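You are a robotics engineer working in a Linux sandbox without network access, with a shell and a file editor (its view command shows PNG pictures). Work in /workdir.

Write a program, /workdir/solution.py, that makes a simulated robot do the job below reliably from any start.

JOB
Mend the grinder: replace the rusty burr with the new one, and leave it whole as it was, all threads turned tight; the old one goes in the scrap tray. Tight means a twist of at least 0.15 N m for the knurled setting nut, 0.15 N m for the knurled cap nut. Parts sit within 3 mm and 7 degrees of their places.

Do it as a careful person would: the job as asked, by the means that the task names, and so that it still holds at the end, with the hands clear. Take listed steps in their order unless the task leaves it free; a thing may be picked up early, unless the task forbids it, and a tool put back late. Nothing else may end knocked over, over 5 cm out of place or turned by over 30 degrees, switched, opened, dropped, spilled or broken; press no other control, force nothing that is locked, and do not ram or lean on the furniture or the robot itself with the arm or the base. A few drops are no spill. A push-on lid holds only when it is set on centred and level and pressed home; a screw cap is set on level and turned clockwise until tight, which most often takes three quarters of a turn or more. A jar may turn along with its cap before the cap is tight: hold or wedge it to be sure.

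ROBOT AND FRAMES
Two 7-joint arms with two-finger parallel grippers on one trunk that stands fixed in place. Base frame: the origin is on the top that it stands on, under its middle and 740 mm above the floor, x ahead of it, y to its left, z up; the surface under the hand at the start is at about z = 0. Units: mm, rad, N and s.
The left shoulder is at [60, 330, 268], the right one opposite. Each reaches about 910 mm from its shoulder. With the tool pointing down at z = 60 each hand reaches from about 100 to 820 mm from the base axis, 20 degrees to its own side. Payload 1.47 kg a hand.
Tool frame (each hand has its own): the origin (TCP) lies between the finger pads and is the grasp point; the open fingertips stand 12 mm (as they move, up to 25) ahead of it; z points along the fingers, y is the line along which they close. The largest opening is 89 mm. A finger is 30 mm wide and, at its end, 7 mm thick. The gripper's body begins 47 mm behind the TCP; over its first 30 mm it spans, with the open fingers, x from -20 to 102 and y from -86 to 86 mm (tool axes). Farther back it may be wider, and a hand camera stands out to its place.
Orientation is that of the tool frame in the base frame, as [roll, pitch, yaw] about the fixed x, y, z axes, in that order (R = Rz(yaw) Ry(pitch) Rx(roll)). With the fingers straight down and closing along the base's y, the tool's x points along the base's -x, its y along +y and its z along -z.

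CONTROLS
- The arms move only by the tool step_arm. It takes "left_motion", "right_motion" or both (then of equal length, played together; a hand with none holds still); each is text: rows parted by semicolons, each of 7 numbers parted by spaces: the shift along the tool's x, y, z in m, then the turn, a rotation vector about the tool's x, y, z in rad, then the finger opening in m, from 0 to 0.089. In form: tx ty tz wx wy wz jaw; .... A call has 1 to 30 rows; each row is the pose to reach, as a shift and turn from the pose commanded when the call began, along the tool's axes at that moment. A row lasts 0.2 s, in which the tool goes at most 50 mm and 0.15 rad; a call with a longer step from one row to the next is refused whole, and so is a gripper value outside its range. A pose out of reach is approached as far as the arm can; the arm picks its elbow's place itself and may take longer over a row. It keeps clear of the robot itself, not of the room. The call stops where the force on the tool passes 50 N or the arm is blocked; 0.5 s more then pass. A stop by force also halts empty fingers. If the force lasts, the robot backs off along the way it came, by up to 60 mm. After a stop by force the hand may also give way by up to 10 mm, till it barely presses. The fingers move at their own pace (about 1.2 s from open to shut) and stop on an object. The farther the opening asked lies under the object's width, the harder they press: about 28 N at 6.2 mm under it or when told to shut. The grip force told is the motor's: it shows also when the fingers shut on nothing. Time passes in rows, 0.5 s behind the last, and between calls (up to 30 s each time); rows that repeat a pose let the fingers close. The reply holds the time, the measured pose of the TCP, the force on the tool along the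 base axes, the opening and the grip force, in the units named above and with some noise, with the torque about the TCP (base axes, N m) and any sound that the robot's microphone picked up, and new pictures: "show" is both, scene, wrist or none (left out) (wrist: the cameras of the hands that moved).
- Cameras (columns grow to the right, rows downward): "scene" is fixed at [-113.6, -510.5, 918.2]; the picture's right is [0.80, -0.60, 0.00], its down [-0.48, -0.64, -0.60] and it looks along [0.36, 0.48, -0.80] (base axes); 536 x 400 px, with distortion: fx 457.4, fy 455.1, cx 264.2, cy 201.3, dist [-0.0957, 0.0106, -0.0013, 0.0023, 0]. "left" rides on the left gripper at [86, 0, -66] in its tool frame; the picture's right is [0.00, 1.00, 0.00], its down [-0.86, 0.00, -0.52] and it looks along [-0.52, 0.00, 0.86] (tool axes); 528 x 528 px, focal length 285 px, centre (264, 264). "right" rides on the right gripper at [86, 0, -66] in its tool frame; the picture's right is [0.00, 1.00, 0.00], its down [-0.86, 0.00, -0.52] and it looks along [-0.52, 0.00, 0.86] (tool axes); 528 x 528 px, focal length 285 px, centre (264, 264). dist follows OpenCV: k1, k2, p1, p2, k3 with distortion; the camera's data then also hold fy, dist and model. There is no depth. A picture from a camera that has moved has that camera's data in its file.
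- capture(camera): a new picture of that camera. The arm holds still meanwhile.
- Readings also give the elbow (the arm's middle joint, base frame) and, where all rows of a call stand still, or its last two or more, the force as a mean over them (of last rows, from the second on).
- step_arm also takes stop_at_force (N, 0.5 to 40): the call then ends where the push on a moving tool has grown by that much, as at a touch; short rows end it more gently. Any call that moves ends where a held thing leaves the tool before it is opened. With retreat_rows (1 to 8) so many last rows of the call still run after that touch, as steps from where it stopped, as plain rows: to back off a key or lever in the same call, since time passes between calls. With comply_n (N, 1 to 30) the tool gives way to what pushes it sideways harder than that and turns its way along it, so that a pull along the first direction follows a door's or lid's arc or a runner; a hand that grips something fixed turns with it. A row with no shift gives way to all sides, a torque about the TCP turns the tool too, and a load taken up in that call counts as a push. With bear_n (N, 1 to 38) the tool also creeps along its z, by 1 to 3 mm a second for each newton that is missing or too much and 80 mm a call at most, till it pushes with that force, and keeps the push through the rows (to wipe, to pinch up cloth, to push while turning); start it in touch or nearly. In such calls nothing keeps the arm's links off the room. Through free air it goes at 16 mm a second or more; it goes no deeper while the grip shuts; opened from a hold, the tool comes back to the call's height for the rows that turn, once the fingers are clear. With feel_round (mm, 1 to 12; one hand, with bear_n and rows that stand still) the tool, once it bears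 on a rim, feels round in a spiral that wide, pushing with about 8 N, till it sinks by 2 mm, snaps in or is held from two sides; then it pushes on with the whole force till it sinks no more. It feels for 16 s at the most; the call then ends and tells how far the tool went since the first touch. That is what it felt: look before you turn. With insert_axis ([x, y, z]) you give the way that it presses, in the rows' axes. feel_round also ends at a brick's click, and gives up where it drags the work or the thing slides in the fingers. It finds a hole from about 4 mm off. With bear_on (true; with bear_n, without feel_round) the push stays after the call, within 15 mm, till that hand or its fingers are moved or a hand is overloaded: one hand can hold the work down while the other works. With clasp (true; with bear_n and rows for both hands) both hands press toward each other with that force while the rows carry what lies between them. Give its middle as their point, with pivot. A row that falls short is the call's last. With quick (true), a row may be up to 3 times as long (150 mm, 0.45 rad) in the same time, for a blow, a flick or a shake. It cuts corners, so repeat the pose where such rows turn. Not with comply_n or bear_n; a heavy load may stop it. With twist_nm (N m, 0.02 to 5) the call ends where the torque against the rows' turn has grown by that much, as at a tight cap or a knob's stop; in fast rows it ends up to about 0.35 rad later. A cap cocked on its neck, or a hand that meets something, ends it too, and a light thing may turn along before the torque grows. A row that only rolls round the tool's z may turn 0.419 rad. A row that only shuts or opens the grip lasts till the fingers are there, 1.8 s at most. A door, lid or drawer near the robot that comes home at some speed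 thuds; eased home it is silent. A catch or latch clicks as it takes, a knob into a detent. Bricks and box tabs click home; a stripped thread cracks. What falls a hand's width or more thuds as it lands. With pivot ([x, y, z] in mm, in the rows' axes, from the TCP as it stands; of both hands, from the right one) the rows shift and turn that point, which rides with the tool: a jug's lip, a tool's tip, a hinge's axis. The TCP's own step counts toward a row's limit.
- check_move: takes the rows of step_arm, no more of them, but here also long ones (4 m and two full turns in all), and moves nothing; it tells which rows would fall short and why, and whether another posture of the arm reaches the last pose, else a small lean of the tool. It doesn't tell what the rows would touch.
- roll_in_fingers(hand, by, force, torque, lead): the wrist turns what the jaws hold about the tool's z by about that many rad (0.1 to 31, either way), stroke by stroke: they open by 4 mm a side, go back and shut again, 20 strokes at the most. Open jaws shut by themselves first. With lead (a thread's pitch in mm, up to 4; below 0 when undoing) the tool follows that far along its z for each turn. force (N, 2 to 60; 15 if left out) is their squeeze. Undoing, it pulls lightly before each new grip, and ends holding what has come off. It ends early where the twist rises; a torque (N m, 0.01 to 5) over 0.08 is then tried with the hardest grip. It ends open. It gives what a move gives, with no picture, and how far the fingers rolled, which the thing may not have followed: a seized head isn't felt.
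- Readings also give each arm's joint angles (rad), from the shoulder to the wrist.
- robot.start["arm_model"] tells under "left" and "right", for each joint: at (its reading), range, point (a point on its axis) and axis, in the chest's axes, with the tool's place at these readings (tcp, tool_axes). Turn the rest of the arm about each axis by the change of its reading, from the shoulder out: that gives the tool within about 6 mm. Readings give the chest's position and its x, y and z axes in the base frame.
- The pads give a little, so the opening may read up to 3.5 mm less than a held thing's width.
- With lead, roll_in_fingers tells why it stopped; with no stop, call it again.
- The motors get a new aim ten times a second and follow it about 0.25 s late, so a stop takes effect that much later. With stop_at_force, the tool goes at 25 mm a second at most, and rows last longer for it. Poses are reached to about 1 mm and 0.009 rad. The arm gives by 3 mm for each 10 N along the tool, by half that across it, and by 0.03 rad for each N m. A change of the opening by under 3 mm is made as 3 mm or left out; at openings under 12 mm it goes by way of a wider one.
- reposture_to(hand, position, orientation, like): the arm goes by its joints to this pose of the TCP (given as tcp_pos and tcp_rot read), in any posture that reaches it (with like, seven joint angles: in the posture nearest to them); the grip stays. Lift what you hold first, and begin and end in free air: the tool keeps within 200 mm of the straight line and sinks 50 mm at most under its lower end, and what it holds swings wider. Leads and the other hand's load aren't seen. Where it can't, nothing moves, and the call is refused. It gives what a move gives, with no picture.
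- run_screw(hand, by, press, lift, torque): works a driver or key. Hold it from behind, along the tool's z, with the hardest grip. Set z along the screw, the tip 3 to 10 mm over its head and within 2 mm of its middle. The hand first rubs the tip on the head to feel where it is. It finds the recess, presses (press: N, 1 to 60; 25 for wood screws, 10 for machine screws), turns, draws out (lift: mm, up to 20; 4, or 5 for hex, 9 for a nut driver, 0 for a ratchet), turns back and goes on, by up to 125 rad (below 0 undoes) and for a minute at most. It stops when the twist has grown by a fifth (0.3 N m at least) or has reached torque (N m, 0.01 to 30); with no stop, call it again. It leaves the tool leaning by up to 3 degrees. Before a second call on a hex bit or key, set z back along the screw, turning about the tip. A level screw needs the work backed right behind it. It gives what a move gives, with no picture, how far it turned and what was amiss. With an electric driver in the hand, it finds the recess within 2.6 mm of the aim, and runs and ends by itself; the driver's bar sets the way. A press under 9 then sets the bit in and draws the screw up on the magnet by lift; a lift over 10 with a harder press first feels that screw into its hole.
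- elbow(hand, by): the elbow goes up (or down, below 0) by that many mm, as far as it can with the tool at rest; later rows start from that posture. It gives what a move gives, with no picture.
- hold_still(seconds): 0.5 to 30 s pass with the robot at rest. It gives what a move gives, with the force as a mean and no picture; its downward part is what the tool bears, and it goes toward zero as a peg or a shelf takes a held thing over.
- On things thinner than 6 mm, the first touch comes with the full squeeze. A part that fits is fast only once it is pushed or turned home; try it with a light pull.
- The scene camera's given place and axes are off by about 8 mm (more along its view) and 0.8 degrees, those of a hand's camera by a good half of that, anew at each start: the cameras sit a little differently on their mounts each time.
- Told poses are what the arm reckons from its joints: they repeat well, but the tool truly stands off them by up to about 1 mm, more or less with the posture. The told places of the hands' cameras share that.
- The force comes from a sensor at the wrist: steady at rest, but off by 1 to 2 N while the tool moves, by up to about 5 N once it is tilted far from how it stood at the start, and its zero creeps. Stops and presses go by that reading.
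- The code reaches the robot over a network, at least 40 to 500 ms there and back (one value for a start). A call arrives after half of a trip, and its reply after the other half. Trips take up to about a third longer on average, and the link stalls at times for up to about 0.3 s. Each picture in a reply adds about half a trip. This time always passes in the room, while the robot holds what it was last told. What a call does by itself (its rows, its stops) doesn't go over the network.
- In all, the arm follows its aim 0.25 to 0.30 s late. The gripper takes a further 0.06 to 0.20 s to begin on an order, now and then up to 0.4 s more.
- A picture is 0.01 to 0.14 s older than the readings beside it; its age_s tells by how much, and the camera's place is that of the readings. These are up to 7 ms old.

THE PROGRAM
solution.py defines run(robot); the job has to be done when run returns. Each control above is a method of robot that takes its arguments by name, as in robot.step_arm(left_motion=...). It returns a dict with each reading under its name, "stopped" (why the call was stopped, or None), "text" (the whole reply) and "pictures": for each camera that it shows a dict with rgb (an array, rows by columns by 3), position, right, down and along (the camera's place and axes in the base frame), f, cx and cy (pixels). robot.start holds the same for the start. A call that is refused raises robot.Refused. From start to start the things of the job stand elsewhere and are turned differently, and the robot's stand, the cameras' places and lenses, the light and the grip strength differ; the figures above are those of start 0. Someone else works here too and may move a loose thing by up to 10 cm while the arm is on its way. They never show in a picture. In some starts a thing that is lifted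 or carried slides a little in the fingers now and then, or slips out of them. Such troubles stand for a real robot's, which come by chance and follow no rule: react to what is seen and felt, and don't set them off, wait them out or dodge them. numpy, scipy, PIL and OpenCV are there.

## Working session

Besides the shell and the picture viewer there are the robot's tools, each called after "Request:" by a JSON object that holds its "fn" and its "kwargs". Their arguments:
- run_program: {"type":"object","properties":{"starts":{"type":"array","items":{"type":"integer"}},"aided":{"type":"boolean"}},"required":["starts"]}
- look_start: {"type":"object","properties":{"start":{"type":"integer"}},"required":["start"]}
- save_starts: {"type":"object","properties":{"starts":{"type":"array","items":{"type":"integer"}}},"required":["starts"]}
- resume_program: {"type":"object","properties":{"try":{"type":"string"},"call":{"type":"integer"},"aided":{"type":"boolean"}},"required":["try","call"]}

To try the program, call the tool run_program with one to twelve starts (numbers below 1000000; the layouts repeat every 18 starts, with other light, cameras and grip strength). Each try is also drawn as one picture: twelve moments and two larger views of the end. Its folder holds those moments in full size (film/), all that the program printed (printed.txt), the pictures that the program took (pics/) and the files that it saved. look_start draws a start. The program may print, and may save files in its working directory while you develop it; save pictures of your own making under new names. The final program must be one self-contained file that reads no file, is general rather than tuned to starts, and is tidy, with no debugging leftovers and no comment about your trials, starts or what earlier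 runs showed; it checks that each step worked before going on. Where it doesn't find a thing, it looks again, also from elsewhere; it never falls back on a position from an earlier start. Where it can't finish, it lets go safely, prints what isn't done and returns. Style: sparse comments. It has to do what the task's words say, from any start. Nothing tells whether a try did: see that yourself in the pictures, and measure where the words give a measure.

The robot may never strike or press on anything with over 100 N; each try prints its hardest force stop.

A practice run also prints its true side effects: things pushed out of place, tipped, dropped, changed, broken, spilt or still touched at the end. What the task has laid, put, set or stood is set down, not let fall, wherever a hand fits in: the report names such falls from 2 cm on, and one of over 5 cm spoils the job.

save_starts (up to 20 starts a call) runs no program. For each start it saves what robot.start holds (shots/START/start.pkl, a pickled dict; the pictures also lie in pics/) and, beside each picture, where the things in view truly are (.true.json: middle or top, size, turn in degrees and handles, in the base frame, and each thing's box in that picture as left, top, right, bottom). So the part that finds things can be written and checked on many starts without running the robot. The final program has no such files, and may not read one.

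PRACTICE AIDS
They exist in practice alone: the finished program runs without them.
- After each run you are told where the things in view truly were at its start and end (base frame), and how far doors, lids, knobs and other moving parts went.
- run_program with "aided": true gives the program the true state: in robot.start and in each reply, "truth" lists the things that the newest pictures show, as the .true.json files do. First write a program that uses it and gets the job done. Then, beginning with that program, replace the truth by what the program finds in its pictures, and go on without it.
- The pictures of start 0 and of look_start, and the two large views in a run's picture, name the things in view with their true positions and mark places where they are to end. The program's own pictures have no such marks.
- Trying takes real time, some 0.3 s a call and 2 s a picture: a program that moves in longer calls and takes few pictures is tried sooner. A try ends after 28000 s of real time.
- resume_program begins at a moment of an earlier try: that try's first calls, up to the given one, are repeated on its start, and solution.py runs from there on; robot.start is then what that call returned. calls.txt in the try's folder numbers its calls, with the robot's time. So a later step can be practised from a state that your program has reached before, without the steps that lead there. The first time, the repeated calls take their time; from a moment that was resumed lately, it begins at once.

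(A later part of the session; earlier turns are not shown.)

```bash
cd /workdir && ls && wc -l src/* && cat src/a_geo.py src/b_parts.py
```

```text
__pycache__
dev
pics
runs
shots
solution.py
src
start0
v
  180 src/a_geo.py
   63 src/b_parts.py
  132 src/c_view.py
   92 src/d_find.py
  197 src/e_hand.py
  457 src/f_job.py
   67 src/z_debug.py
 1188 total
import math
from collections import namedtuple
from dataclasses import dataclass, replace

import cv2
import numpy as np
from scipy.optimize import least_squares
from scipy.spatial.transform import Rotation

PI = math.pi
UP = np.array([0.0, 0.0, 1.0])


def wrap(angle, period=2 * PI):
    return (angle + period / 2) % period - period / 2


def turn(vector):
    return Rotation.from_rotvec(vector).as_matrix()


def rot_z(angle):
    return turn([0, 0, angle])


def rot_y(angle):
    return turn([0, angle, 0])


def at(xy, z):
    return np.array([xy[0], xy[1], z], float)


def flat_distance(a, b):
    return math.hypot(a[0] - b[0], a[1] - b[1])


class Pose(namedtuple("Pose", "p R")):
    """A frame: its origin p (mm) and its axes R."""

    def __matmul__(self, other):
        return Pose(self.p + self.R @ other.p, self.R @ other.R)

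    def inverse(self):
        return Pose(-self.R.T @ self.p, self.R.T)

    def place(self, points):
        return np.asarray(points, float) @ self.R.T + self.p

    def local(self, points):
        return (np.asarray(points, float) - self.p) @ self.R

    def nudged(self, by):
        return Pose(self.p + by[:3], turn(by[3:]) @ self.R)

    @property
    def yaw(self):
        return math.atan2(self.R[1, 0], self.R[0, 0])

    @property
    def tilt(self):
        return math.acos(np.clip(self.R[2, 2], -1, 1))


def upright(p, yaw=0.0):
    return Pose(np.array(p, float), rot_z(yaw))


def facing(heading, lean=0.0):
    """Tool axes with the fingers down and the camera toward the heading; a lean lowers the camera's side."""
    return rot_z(heading) @ rot_y(lean) @ np.diag([1.0, -1.0, -1.0])


ORIGIN = upright([0, 0, 0])


# ---------------------------------------------------------------- shapes

class Lathe:
    """A solid of revolution: a closed (radius, height) outline, outside going up."""

    def __init__(self, outline):
        self.outline = np.array(outline, float)
        mask = np.zeros((int(self.outline[:, 1].max() * 4) + 8, int(self.outline[:, 0].max() * 4) + 8), np.uint8)
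        cv2.fillPoly(mask, [np.round(self.outline * 4 + [0, 3]).astype(np.int32)], 1)
        self.mask = cv2.erode(mask, np.ones((5, 5), np.uint8)) > 0

    def contains(self, q):
        row = np.clip(q[..., 2] * 4 + 3.5, 0, self.mask.shape[0] - 1).astype(int)
        col = np.minimum(np.hypot(q[..., 0], q[..., 1]) * 4 + 0.5, self.mask.shape[1] - 1).astype(int)
        return self.mask[row, col]

    def edges(self, eye, spacing):
        reach, bearing = math.hypot(eye[0], eye[1]) + 1e-6, math.atan2(eye[1], eye[0])
        sides = np.roll(self.outline, -1, 0) - self.outline
        normals = sides[:, ::-1] * [1, -1] / np.linalg.norm(sides, axis=1)[:, None]
        for i, (r, z) in enumerate(self.outline):
            if r > 0:
                a = np.linspace(0, 2 * PI, max(16, int(2 * PI * r / spacing)), endpoint=False)
                before, after = (n[0] * (reach * np.cos(a - bearing) - r) + n[1] * (eye[2] - z) > 0
                                 for n in (normals[i - 1], normals[i]))
                a = a[(before | after) if normals[i - 1] @ normals[i] < 0.6 else (before != after)]
                yield np.c_[r * np.cos(a), r * np.sin(a), z + 0 * a], np.c_[-np.sin(a), np.cos(a), 0 * a]
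            if normals[i, 0] > 0.05:
                c = (r - normals[i, 1] * (eye[2] - z) / normals[i, 0]) / reach
                n = max(1, round(np.linalg.norm(sides[i]) / spacing))
                line = self.outline[i] + np.outer((np.arange(n) + 0.5) / n, sides[i])
                for a in (bearing + math.acos(c), bearing - math.acos(c)) if abs(c) < 1 else ():
                    spoke = np.array([[math.cos(a), math.sin(a), 0], UP])
                    yield line @ spoke, np.tile(sides[i] @ spoke / np.linalg.norm(sides[i]), (n, 1))


class Block:
    def __init__(self, low, high):
        self.low, self.high = np.array(low, float), np.array(high, float)

    def contains(self, points):
        return np.all((points > self.low + 0.5) & (points < self.high - 0.5), axis=-1)

    def corners(self):
        return np.array([[x, y, z] for x in (self.low[0], self.high[0])
                         for y in (self.low[1], self.high[1]) for z in (self.low[2], self.high[2])])

    def edges(self, eye, spacing):
        for k in range(3):
            n = int((self.high[k] - self.low[k]) / spacing / 1.5)
            line = np.outer((np.arange(n) + 0.5) / max(n, 1), np.eye(3)[k] * (self.high - self.low))
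            for corner in self.corners():
                facing = np.where(corner == self.low, eye < corner, eye > corner)
                if corner[k] == self.low[k] and np.delete(facing, k).any():
                    yield corner + line, np.tile(np.eye(3)[k], (n, 1))


class Placed:
    def __init__(self, solid, pose):
        self.solid, self.pose = solid, pose

    def contains(self, points):
        return self.solid.contains(self.pose.local(points))

    def edges(self, eye, spacing):
        for points, tangents in self.solid.edges(self.pose.local(eye), spacing):
            yield self.pose.place(points), tangents @ self.pose.R.T


def visible_edges(solids, eye, spacing=2.0, hidden_by=()):
    """Points and tangents of the edges and outlines that an eye sees, in the solids' frame."""
    found = [e for solid in solids for e in solid.edges(eye, spacing)]
    points, tangents = (np.vstack(x) for x in zip(*found))
    rays = eye - points
    rays /= np.linalg.norm(rays, axis=1)[:, None]
    steps = np.r_[0, np.arange(1, 16, 1.0), np.arange(16, 130, 2.0)]
    probes = points[:, None] + rays[:, None] * steps[:, None]
    clear = ~np.any([s.contains(probes).any(axis=1) for s in (*solids, *hidden_by)], axis=0)
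    return points[clear], tangents[clear]


def square(half, z0, z1):
    return Block([-half, -half, z0], [half, half, z1])


def tube(inner, outer, z0, z1):
    return Lathe([(inner, z0), (outer, z0), (outer, z1), (inner, z1)])


def fingertip(opening):
    """How far the fingertips stand ahead of the TCP."""
    return math.sqrt(55 ** 2 - (opening / 2 - 8.9) ** 2) - 29.5


def finger_blocks(opening):
    """The fingers and their links in the tool frame, padded outward."""
    tip, gap = fingertip(opening), opening / 2
    blocks = []
    for inner, outer, half, z0, z1 in ((gap - 0.3, gap + 8.5, 16, tip - 20, tip + 1),
                                       (gap - 0.3, gap + 13, 16, tip - 45, tip - 12),
                                       (gap - 0.3, gap + 25, 19, tip - 62, tip - 36),
                                       (min(gap, 12), gap + 48, 19, -50, tip - 52)):
        blocks += [Block([-half, inner, z0], [half, outer, z1]), Block([-half, -outer, z0], [half, -inner, z1])]
    return blocks
# ---------------------------------------------------------------- the grinder and its parts

Shape = namedtuple("Shape", "core extras period")
Shape.__doc__ = "Solids round the z axis, other solids, and the turn after which it looks the same (0: any)."

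BOX = Shape([tube(21.7, 28.6, 80, 93.5),
             Lathe([(0, 80), (5.1, 80), (5.1, 155.7), (4.2, 156.5), (4.2, 179.6), (2.9, 181), (0, 181)])],
            [square(59.7, 0, 9), square(55.7, 72, 80)], PI / 2)
BOX_WALLS = [square(51, 0, 80)]
SHAFT_TOP = 181.0
CLEAR_HEIGHT = 206.0
TRAY_FLOOR, MAT_TOP = 4.0, 6.0

BURR = Shape([Lathe([(5.5, 0), (18.1, 0), (10.9, 20), (10.8, 34), (6.5, 34), (5.5, 32.5)])], [], 0)
SLEEVE = Shape([tube(6.4, 9.5, 0, 16)], [], 0)
HOPPER = Shape([Lathe([(30, 0), (34, 0), (34, 13.5), (50, 50), (46.6, 50), (30, 13.5)]), tube(6.4, 11.8, 50, 67)],
               [Block([-48.7, -5, 50], [48.7, 5, 54.6])], PI)
SETTING_NUT = Shape([tube(5.8, 16, 0, 11)], [], 0)
CRANK = Shape([tube(4.8, 11, 0, 12)],
              [Block([10, -6, 0.5], [77, 6, 4.2]),
               Placed(Lathe([(0, 4), (5.5, 4), (12.3, 23.5), (10.7, 31.6), (6.6, 35), (0, 35)]), upright([72, 0, 0]))],
              2 * PI)
CAP_NUT = Shape([Lathe([(0, 0), (13.1, 0), (13.1, 13), (11.5, 16), (8, 18.7), (3.5, 19.7), (0, 20)])], [], 0)


@dataclass(eq=False)
class Part:
    name: str
    shape: Shape
    seat: float             # height of its foot in the whole grinder
    height: float
    radius: float
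    width: float            # between the fingers
    tip: float              # height of the fingertips over its foot
    lean: float = 0.0       # of the tool, so that the shaft passes the palm
    pitch: float = 0.0
    yaw: float = 0.0        # on the grinder
    pose: Pose = None       # where it was last seen loose

    @property
    def solids(self):
        return self.shape.core + self.shape.extras

    @property
    def seated(self):
        return upright(self.seat * UP, self.yaw)

    @property
    def thread(self):
        return 6 * self.pitch


def grinder_parts():
    return [Part("rusty burr", BURR, 80, 34, 18, 21.5, 22, lean=0.44),
            Part("spacer sleeve", SLEEVE, 114, 16, 9.5, 19, 2.5),
            Part("hopper", HOPPER, 80, 67, 50, 24, 52),
            Part("setting nut", SETTING_NUT, 147, 11, 16, 32, 1.8, pitch=1.5),
            Part("crank", CRANK, 158, 35, 11, 22, 2.0),
            Part("cap nut", CAP_NUT, 170, 20, 13, 26, 2.0, pitch=1.25)]


def assembly(parts):
    return BOX.core + BOX.extras + [Placed(solid, part.seated) for part in parts for solid in part.solids]
```

```bash
cd /workdir && cat src/c_view.py src/d_find.py
```

```text
# ---------------------------------------------------------------- pictures

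class View:
    """A hand camera's picture, with the poses of the camera and the tool."""

    def __init__(self, picture, tool, mount, opening):
        self.rgb = np.asarray(picture["rgb"], np.float32)
        self.f, self.centre = picture["f"], np.array([picture["cx"], picture["cy"]]) - 0.5
        self.tool, self.opening = tool, opening
        tone = np.sqrt(self.rgb / max(np.percentile(self.rgb[:300].mean(axis=2), 70), 20.0) + 0.01)
        self.tone = cv2.GaussianBlur(tone, (0, 0), 0.8)
        self.fields = {}
        self.frame = np.zeros(self.rgb.shape[:2], np.uint8)
        self.frame[3:470, 3:-3] = 1
        self.set_mount(mount)

    def set_mount(self, mount):
        self.camera = self.tool @ mount
        self.open = self.frame.copy()
        for block in finger_blocks(self.opening):
            hull = cv2.convexHull(np.round(self.project(self.tool.place(block.corners()))).astype(np.int32))
            cv2.fillConvexPoly(self.open, hull, 0)

    def project(self, points, camera=None):
        q = (camera or self.camera).local(points)
        return q[..., :2] / np.maximum(q[..., 2:], 1.0) * self.f + self.centre

    def on_level(self, pixels, z):
        pixels = np.asarray(pixels, float)
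        rays = np.concatenate([(pixels - self.centre) / self.f, np.ones_like(pixels[..., :1])], -1) @ self.camera.R.T
        return self.camera.p + rays * (z - self.camera.p[2]) / np.minimum(rays[..., 2:], -1e-3)

    def sample(self, image, pixels):
        h, w = image.shape[:2]
        return image[np.clip(pixels[..., 1] + 0.5, 0, h - 1).astype(int), np.clip(pixels[..., 0] + 0.5, 0, w - 1).astype(int)]

    def shows(self, points):
        return self.sample(self.open, self.project(points)) > 0

    def coloured(self, colour):
        """A mask of the red, blue or wood coloured pixels."""
        r, g, b = np.log(cv2.blur(self.rgb, (3, 3)) + 4).transpose(2, 0, 1)
        warm, yellow = r - g, g - b
        if colour == "red":
            return ((warm > 0.75) & (yellow < 0.5 * warm)).astype(np.uint8)
        if colour == "blue":
            return (b - r > 0.5).astype(np.uint8)
        rough = (abs(warm - 0.22) < 0.14) & (abs(yellow - 0.3) < 0.2) & (self.open > 0)
        warm, yellow, g = (x - np.median(x[rough]) for x in (warm, yellow, g))
        other = (abs(warm - 0.03) > 0.11) | (abs(yellow - 0.06) > 0.2) | (g < -0.9) | (warm + yellow < -0.17)
        return 1 - cv2.morphologyEx(other.astype(np.uint8), cv2.MORPH_CLOSE, np.ones((5, 5), np.uint8))

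    def field(self, blur):
        """Edge direction at each pixel as a doubled angle; near unit length on a clear edge."""
        if blur not in self.fields:
            smooth = cv2.GaussianBlur(self.tone, (0, 0), blur)
            gx, gy = (cv2.Sobel(smooth, cv2.CV_32F, *d) / 8 for d in ((1, 0), (0, 1)))
            xx, yy, xy = (gx * gx).sum(2), (gy * gy).sum(2), (gx * gy).sum(2)
            floor = (0.035 / math.hypot(blur, 1.2)) ** 2
            self.fields[blur] = ((xx - yy + 2j * xy) / (xx + yy + floor)).astype(np.complex64)
        return self.fields[blur]

    def edges(self, solids, pose, spacing=2.0, hidden_by=()):
        """The visible edge points in the solids' frame, their pixels and their normals in the picture."""
        points, tangents = visible_edges(solids, pose.local(self.camera.p), spacing, hidden_by)
        pixels = self.project(pose.place(points))
        along = self.project(pose.place(points + 0.2 * tangents)) - pixels
        normals = along[:, ::-1] * [1, -1] / (np.linalg.norm(along, axis=1)[:, None] + 1e-9)
        return points, pixels, normals

    def agreement(self, pixels, normals, blur=0.5):
        """How well the picture's edges run as the given ones do, from about 0 to 1."""
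        wanted = (normals[:, 0] - 1j * normals[:, 1]) ** 2
        seen = self.sample(self.open, pixels)
        total = ((self.sample(self.field(blur), pixels) * wanted).real * seen).sum(-1)
        return total / np.maximum(seen.sum(-1), 0.6 * len(normals) + 1e-9)

    def score(self, solids, pose, hidden_by=()):
        return float(self.agreement(*self.edges(solids, pose, 1.5, hidden_by)[1:]))

    def scan(self, solids, pose, shifts, blur=0.5, spacing=2.5, hidden_by=()):
        """The score of the solids at each of many shifts from a pose."""
        points, _, normals = self.edges(solids, pose, spacing, hidden_by)
        placed = pose.place(points)
        return np.concatenate([self.agreement(self.project(placed + part[:, None]), normals, blur)
                               for part in np.array_split(shifts, 1 + len(shifts) // 1500)])

    def match(self, solids, pose, reach, hidden_by=()):
        """For each edge point, the nearest strong edge across it in the picture."""
        points, pixels, normals = self.edges(solids, pose, 1.5, hidden_by)
        steps = np.arange(-reach - 1.5, reach + 1.6, 0.5)
        line = (pixels[:, None] + normals[:, None] * steps[:, None]).astype(np.float32)
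        if not len(line):
            return points, pixels, normals, np.zeros(0)
        tones = cv2.remap(self.tone, line[..., 0], line[..., 1], cv2.INTER_CUBIC) ** 2
        slope = np.linalg.norm(tones[:, 2:] - tones[:, :-2], axis=2)
        a, b, c = slope[:, :-2], slope[:, 1:-1], slope[:, 2:]
        steps = steps[2:-2]
        merit = np.where((b >= a) & (b > c), np.sqrt(b) * np.exp(-0.5 * (steps / reach) ** 2), 0)
        rows, best = np.arange(len(b)), merit.argmax(axis=1)
        a, b, c = a[rows, best], b[rows, best], c[rows, best]
        offset = steps[best] + 0.25 * (a - c) / np.minimum(a - 2 * b + c, -1e-9)
        good = (merit[rows, best] > 0) & self.sample(self.open, line).all(axis=1)
        pixels = pixels + normals * np.clip(offset, -reach, reach)[:, None]
        return points[good], pixels[good], normals[good], (b / np.hypot(b, 0.04))[good] ** 2


def misfit(view, matches, pose, camera=None, tolerance=0.6):
    points, pixels, normals, weights = matches
    r = ((view.project(pose.place(points), camera) - pixels) * normals).sum(axis=1)
    return weights * np.sign(r) * np.sqrt(np.log1p((r / tolerance) ** 2)) * tolerance / 0.6


def refine(views, solids, pose, freedom, frame=ORIGIN, hidden_by=()):
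    """Fit a pose to the pictures; freedom tells how far it may shift and turn along the frame's axes."""
    start, freedom, x = frame.inverse() @ pose, np.array(freedom, float), np.zeros(6)
    for reach in (3.0, 2.0, 1.5):
        matches = [v.match(solids, pose, reach, hidden_by) for v in views]

        def residuals(x):
            trial = frame @ start.nudged(x * freedom)
            return np.concatenate([x] + [misfit(v, m, trial) for v, m in zip(views, matches)])

        x = least_squares(residuals, x, method="lm", max_nfev=80).x
        pose = frame @ start.nudged(x * freedom)
    return pose


def disc_of_shifts(radius, step):
    g = np.arange(-int(radius / step), int(radius / step) + 1) * float(step)
    shifts = np.array([[x, y, 0] for x in g for y in g])
    return shifts[np.linalg.norm(shifts, axis=1) <= radius]
def score(views, solids, pose, hidden_by=()):
    return sum(view.score(solids, pose, hidden_by) for view in views) / len(views)


def search(view, shape, around, radius, hidden_by=(), keep=4):
    """The best fit of an upright shape near a point, as (score, pose)."""
    scale = np.linalg.norm(around - view.camera.p) / view.f
    tile = min(radius, 60 * scale)
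    shifts, peaks = disc_of_shifts(tile, 1.5 * scale), []
    for offset in disc_of_shifts(radius + 0.7 * tile, 1.4 * tile) if radius > tile else [np.zeros(3)]:
        if view.sample(view.frame, view.project(around + offset + 20 * UP)):
            scores = view.scan(shape.core, upright(around + offset), shifts, 1.0, hidden_by=hidden_by)
            peaks.append((scores.max(), around + offset + shifts[scores.argmax()]))
    peaks.sort(key=lambda peak: -peak[0])
    fits = [fit_upright(view, shape, p, hidden_by) for value, p in peaks[:keep] if value > 0.6 * peaks[0][0]]
    return max(fits, key=lambda fit: fit[0], default=(0.0, upright(around)))


def fit_upright(view, shape, p, hidden_by=()):
    solids, pose = shape.core + shape.extras, upright(p)
    if shape.period:
        shifts = disc_of_shifts(3, 1)
        pose = max((upright(p, yaw) for yaw in np.arange(0, shape.period, 0.05)),
                   key=lambda trial: view.scan(shape.extras, trial, shifts, 1.0, 3.0, hidden_by).max())
        pose = upright(p + shifts[view.scan(solids, pose, shifts, 1.0, hidden_by=hidden_by).argmax()], pose.yaw)
    pose = refine([view], solids, pose, [3, 3, 0.3, 0, 0, 0.05 * bool(shape.period)], hidden_by=hidden_by)
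    return view.score(solids, pose, hidden_by), pose


def calibrate(views, solids, pose, mount):
    """Fit the camera's mount and the grinder's pose together, from views round the grinder."""
    shifts = np.vstack([disc_of_shifts(12, 1) + z * UP for z in (-6, -3, 0, 3, 6)])
    poses = []
    for view in views:
        rough = Pose(pose.p + shifts[view.scan(solids, pose, shifts, hidden_by=BOX_WALLS).argmax()], pose.R)
        poses.append(refine([view], solids, rough, [5, 5, 5, 0.01, 0.01, 0.03], hidden_by=BOX_WALLS))
    x, freedom = np.zeros(12), np.array([5, 5, 5, 0.012, 0.012, 0.012, 10, 10, 0.3, 0, 0, 0.1])

    def unpack(x):
        return mount.nudged((x * freedom)[:6]), pose.nudged((x * freedom)[6:])

    def residuals(x, matches, tolerance):
        on_tool, grinder = unpack(x)
        return np.concatenate([x] + [misfit(v, m, grinder, v.tool @ on_tool, tolerance) for v, m in zip(views, matches)])

    for reach, tolerance in ((2.0, 20.0), (2.0, 0.6), (1.5, 0.6)):
        matches = [v.match(solids, p, reach, BOX_WALLS) for v, p in zip(views, poses)]
        x = least_squares(residuals, x, method="lm", args=(matches, tolerance)).x
        poses = [unpack(x)[1]] * len(views)
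        for view in views:
            view.set_mount(unpack(x)[0])
    return unpack(x)


def find_patch(view, colour, z, size):
    """The middle of a plain coloured rectangle of about this size, if the view shows it whole."""
    mask = cv2.morphologyEx(view.coloured(colour) & view.open, cv2.MORPH_OPEN, np.ones((7, 7), np.uint8))
    for outline in cv2.findContours(mask, cv2.RETR_EXTERNAL, cv2.CHAIN_APPROX_NONE)[0]:
        points = view.on_level(outline[:, 0], z)[:, :2].astype(np.float32)
        middle, sides, _ = cv2.minAreaRect(points)
        if np.allclose(sorted(sides), size, atol=20) and cv2.contourArea(points) > 0.7 * sides[0] * sides[1]:
            return np.array(middle)
    return None


class Table:
    """A map of the table top: where bare wood has been seen, and what the hand's body has to avoid."""

    CELL = 5.0
    CORNER = np.array([-100.0, -700.0])

    def __init__(self):
        x, y = np.meshgrid(np.arange(160), np.arange(280), indexing="ij")
        self.points = np.stack([x, y, 0 * x], -1) * self.CELL + at(self.CORNER, 0)
        self.bare = np.zeros(x.shape, bool)
        self.low = np.zeros(x.shape, bool)

    def add(self, view):
        pixels = view.project(self.points)
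        self.bare |= view.sample(view.coloured("wood") & view.open, pixels) > 0

    def disc(self, middle, radius):
        return np.linalg.norm(self.points[..., :2] - middle[:2], axis=-1) < radius

    def room(self, free):
        """A function that tells how far points lie inside the free area."""
        distances = cv2.distanceTransform(free.astype(np.uint8), cv2.DIST_L2, 5) * self.CELL

        def lookup(points):
            cells = np.clip(np.round((points[..., :2] - self.CORNER) / self.CELL), 0, np.array(free.shape) - 1).astype(int)
            return distances[cells[..., 0], cells[..., 1]]
        return lookup
```

```bash
cd /workdir && cat src/e_hand.py
```

```text
# ---------------------------------------------------------------- hands

class Setback(Exception):
    """A step did not work and may be tried again."""


class OutOfReach(Setback):
    pass


def camera_pose(picture):
    axes = np.c_[picture["right"], picture["down"], picture["along"]]
    return Pose(np.array(picture["position"], float), Rotation.from_matrix(axes).as_matrix())


def turn_between(a, b):
    return Rotation.from_matrix(a.T @ b).as_rotvec()


class Hand:
    STROKE = 2.8            # the wrist rolls this far to either side

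    def __init__(self, robot, name):
        self.robot, self.name = robot, name
        self.side = 1 if name == "left" else -1
        self.shoulder = np.add(robot.start["arm_model"][name]["point"][0], robot.start["chest position"])
        self.read(robot.start)
        self.pose, self.jaw = self.measured, 89.0
        self.told_mount = self.mount = self.measured.inverse() @ camera_pose(robot.start["pictures"][name])
        self.calibrated = False
        self.part = self.hold = None
        self.tare = np.zeros(3)

    def read(self, reply):
        def own(key):
            return np.array(reply[f"{self.name}_{key}"], float)

        self.measured = Pose(own("tcp_pos"), Rotation.from_euler("xyz", own("tcp_rot")).as_matrix())
        self.force = own("mean force" if f"{self.name}_mean force" in reply else "ft_force")
        self.torque, self.opening = own("torque"), float(own("opening"))
        self.roll = self.side * own("joint angles")[6]

    def look(self):
        return View(self.robot.capture(camera=self.name)["pictures"][self.name], self.measured, self.mount, self.opening)

    def bearing(self, p):
        return np.arctan2(p[..., 1] - self.shoulder[1], p[..., 0] - self.shoulder[0])

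    def strain(self, p):
        """How far points lie outside the ring in which this arm works well."""
        reach = np.hypot(p[..., 0] - self.shoulder[0], p[..., 1] - self.shoulder[1])
        return np.maximum(0, np.maximum(3 * (230 - reach), reach - 600))

    def motion(self, rows):
        text = ";".join(" ".join(f"{x:.5f}" for x in (*shift / 1000, *spin, jaw / 1000)) for shift, spin, jaw in rows)
        return {f"{self.name}_motion": text}

    def rows(self, poses):
        return [(self.pose.local(pose.p), turn_between(self.pose.R, pose.R), self.jaw) for pose in poses]

    def send(self, rows, **options):
        """Play rows of (shift, turn, jaw) and keep track of the commanded pose; tells if a touch ended them."""
        try:
            reply = self.robot.step_arm(**self.motion(rows), **options)
        except self.robot.Refused as refusal:
            raise Setback(f"a move was refused: {refusal}")
        self.read(reply)
        start, (shift, spin, self.jaw), stopped = self.pose, rows[-1], reply["stopped"] or ""
        goal = start @ Pose(shift, turn(spin))
        error = self.measured.p - goal.p
        if "on the row's line" in stopped:
            way = (goal.p - start.p) / max(np.linalg.norm(goal.p - start.p), 1e-6)
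            self.pose = Pose(goal.p + way * (error @ way), goal.R)
        elif stopped or np.linalg.norm(error) > 5:
            self.pose = self.measured
        elif np.linalg.norm(self.force) < 2.5 and abs(self.torque[2]) < 0.05:
            self.pose = Pose(goal.p + 0.2 * error, goal.R @ turn(0.2 * turn_between(goal.R, self.measured.R)))
        else:
            self.pose = goal
        if self.part and ("left the tool" in stopped or self.opening < self.part.width - 6):
            raise Dropped(self)
        if "as much as was asked" in stopped or "by the amount asked" in stopped:
            return True
        if stopped or np.linalg.norm(error) > 5:
            raise Setback(f"the {self.name} arm fell short: {stopped or 'out of reach'}")
        return False

    def follow(self, poses, rest=0, **options):
        poses = poses + poses[-1:] * rest
        for first in range(0, len(poses), 20):
            if self.send(self.rows(poses[first:first + 20]), **options):
                return True
        return False

    def line(self, start, goal, swing=0.0, step=45.0):
        """Poses along a straight line, on which the tool swings about the vertical by so much."""
        rest = turn_between(start.R, rot_z(-swing) @ goal.R)
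        n = math.ceil(max(np.linalg.norm(goal.p - start.p) / step, (abs(swing) + np.linalg.norm(rest)) / 0.135, 1))
        return [Pose(start.p + t * (goal.p - start.p), rot_z(t * swing) @ start.R @ turn(t * rest))
                for t in np.arange(1, n + 1) / n]

    def move(self, goal, step=45.0, rest=0, **options):
        return self.follow(self.line(self.pose, goal, step=step), rest, **options)

    def shift(self, by, **options):
        return self.move(Pose(self.pose.p + by, self.pose.R), **options)

    def set_jaw(self, opening):
        self.send([(np.zeros(3), np.zeros(3), opening)] * 3)

    def spin(self, angle, rise=0.0, rate=0.41, about=np.zeros(3), rest=0, **options):
        """Roll the downward tool anticlockwise about a point in its frame."""
        n = max(1, math.ceil(abs(angle) / rate))
        shares = np.minimum(np.arange(1, n + rest + 1) / n, 1)
        return self.send([(about - rot_z(-t * angle) @ about - t * rise * UP, -t * angle * UP, self.jaw) for t in shares],
                         **options)

    def regrip(self, p, roll):
        """Let go, roll the wrist back about this point and grip again."""
        part, self.part = self.part, None
        shift, angle, jaw = self.pose.local(p), roll - self.roll, part.width + 9
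        n = math.ceil(abs(angle) / 0.41)
        rows = [(shift * UP, np.zeros(3), 0.0), (shift * UP, np.zeros(3), jaw), (shift, np.zeros(3), jaw)]
        self.send(rows + [(shift, -angle * UP * k / n, jaw) for k in [*range(1, n + 1), n, n, n]])
        self.tare = self.force
        self.shut_on(part)

    def shut_on(self, part):
        self.set_jaw(0.0)
        if abs(self.opening - part.width + 1) > 3:
            raise Setback(f"the fingers did not close on the {part.name}")
        self.part = part

    def lowest(self, pose):
        points = [pose.place([0, 0, 28]), pose.place([102, 0, -47])]
        if self.part:
            points.append((pose @ self.hold).p)
        return min(p[2] for p in points)

    def high(self, pose):
        return Pose(pose.p + max(0, CLEAR_HEIGHT - self.lowest(pose)) * UP, pose.R)

    def swing_to(self, goal):
        """The turn about the vertical that brings the tool to a pose without unwinding the wrist past its end."""
        start, end = self.bearing(self.pose.p), self.bearing(goal.p)
        return wrap(goal.yaw - end) + wrap(end - start) - self.roll - wrap(self.pose.yaw - start - self.roll)

    def route(self, goal):
        """Poses that lead over all that stands on the table, and round the own shoulder."""
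        path = self.line(self.high(self.pose), self.high(goal), self.swing_to(goal), step=10.0)
        nearest = min(220, flat_distance(self.pose.p, self.shoulder), flat_distance(goal.p, self.shoulder))
        corners = [self.high(self.pose)]
        for pose in path[(len(path) - 1) % 4::4]:
            out = at(pose.p - self.shoulder, 0)
            corners.append(Pose(pose.p + out * max(0, nearest / np.linalg.norm(out) - 1), pose.R))
        return corners + [goal]

    def can_reach(self, *goals):
        corners = self.route(goals[0])
        corners = corners[:-2:1 + len(corners) // 20] + corners[-2:] + list(goals[1:])
        return "fall short" not in self.robot.check_move(**self.motion(self.rows(corners)))["text"]

    def travel(self, goal):
        if flat_distance(goal.p, self.pose.p) < 25 and abs(self.swing_to(goal)) < 0.4:
            self.move(goal, rest=1)
            return
        if abs(self.swing_to(goal)) > 1.2 and self.pose.R[2, 2] < -0.9995:
            self.move(self.high(self.pose))
            self.spin(self.swing_to(goal))
        corners = [self.pose] + self.route(goal)
        self.follow([pose for a, b in zip(corners, corners[1:]) for pose in self.line(a, b)], rest=1)

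    def grip_pose(self, part, foot, heading):
        R = facing(heading, part.lean)
        return Pose(foot + part.tip * UP - fingertip(part.width) * R[:, 2], R)

    def pose_for(self, foot, heading, slack=0.0):
        """The tool's pose that stands the held part on a point, upright to within the slack."""
        R = facing(heading, self.part.lean)
        axis = R @ self.hold.R[:, 2]
        normal = np.cross(axis, UP)
        R = turn(normal / (np.linalg.norm(normal) + 1e-9) * max(0, math.acos(np.clip(axis[2], -1, 1)) - slack)) @ R
        return Pose(foot - R @ self.hold.p, R)

    def heading_for(self, yaw):
        """The heading at which the held part has this yaw."""
        return yaw - (self.pose_for(np.zeros(3), 0.0) @ self.hold).yaw

    @property
    def held(self):
        return self.measured @ self.hold


class Dropped(Setback):
    def __init__(self, hand):
        super().__init__(f"the {hand.part.name} has left the {hand.name} hand")
        hand.part.pose, hand.part = upright(at(hand.measured.p, 0)), None
```

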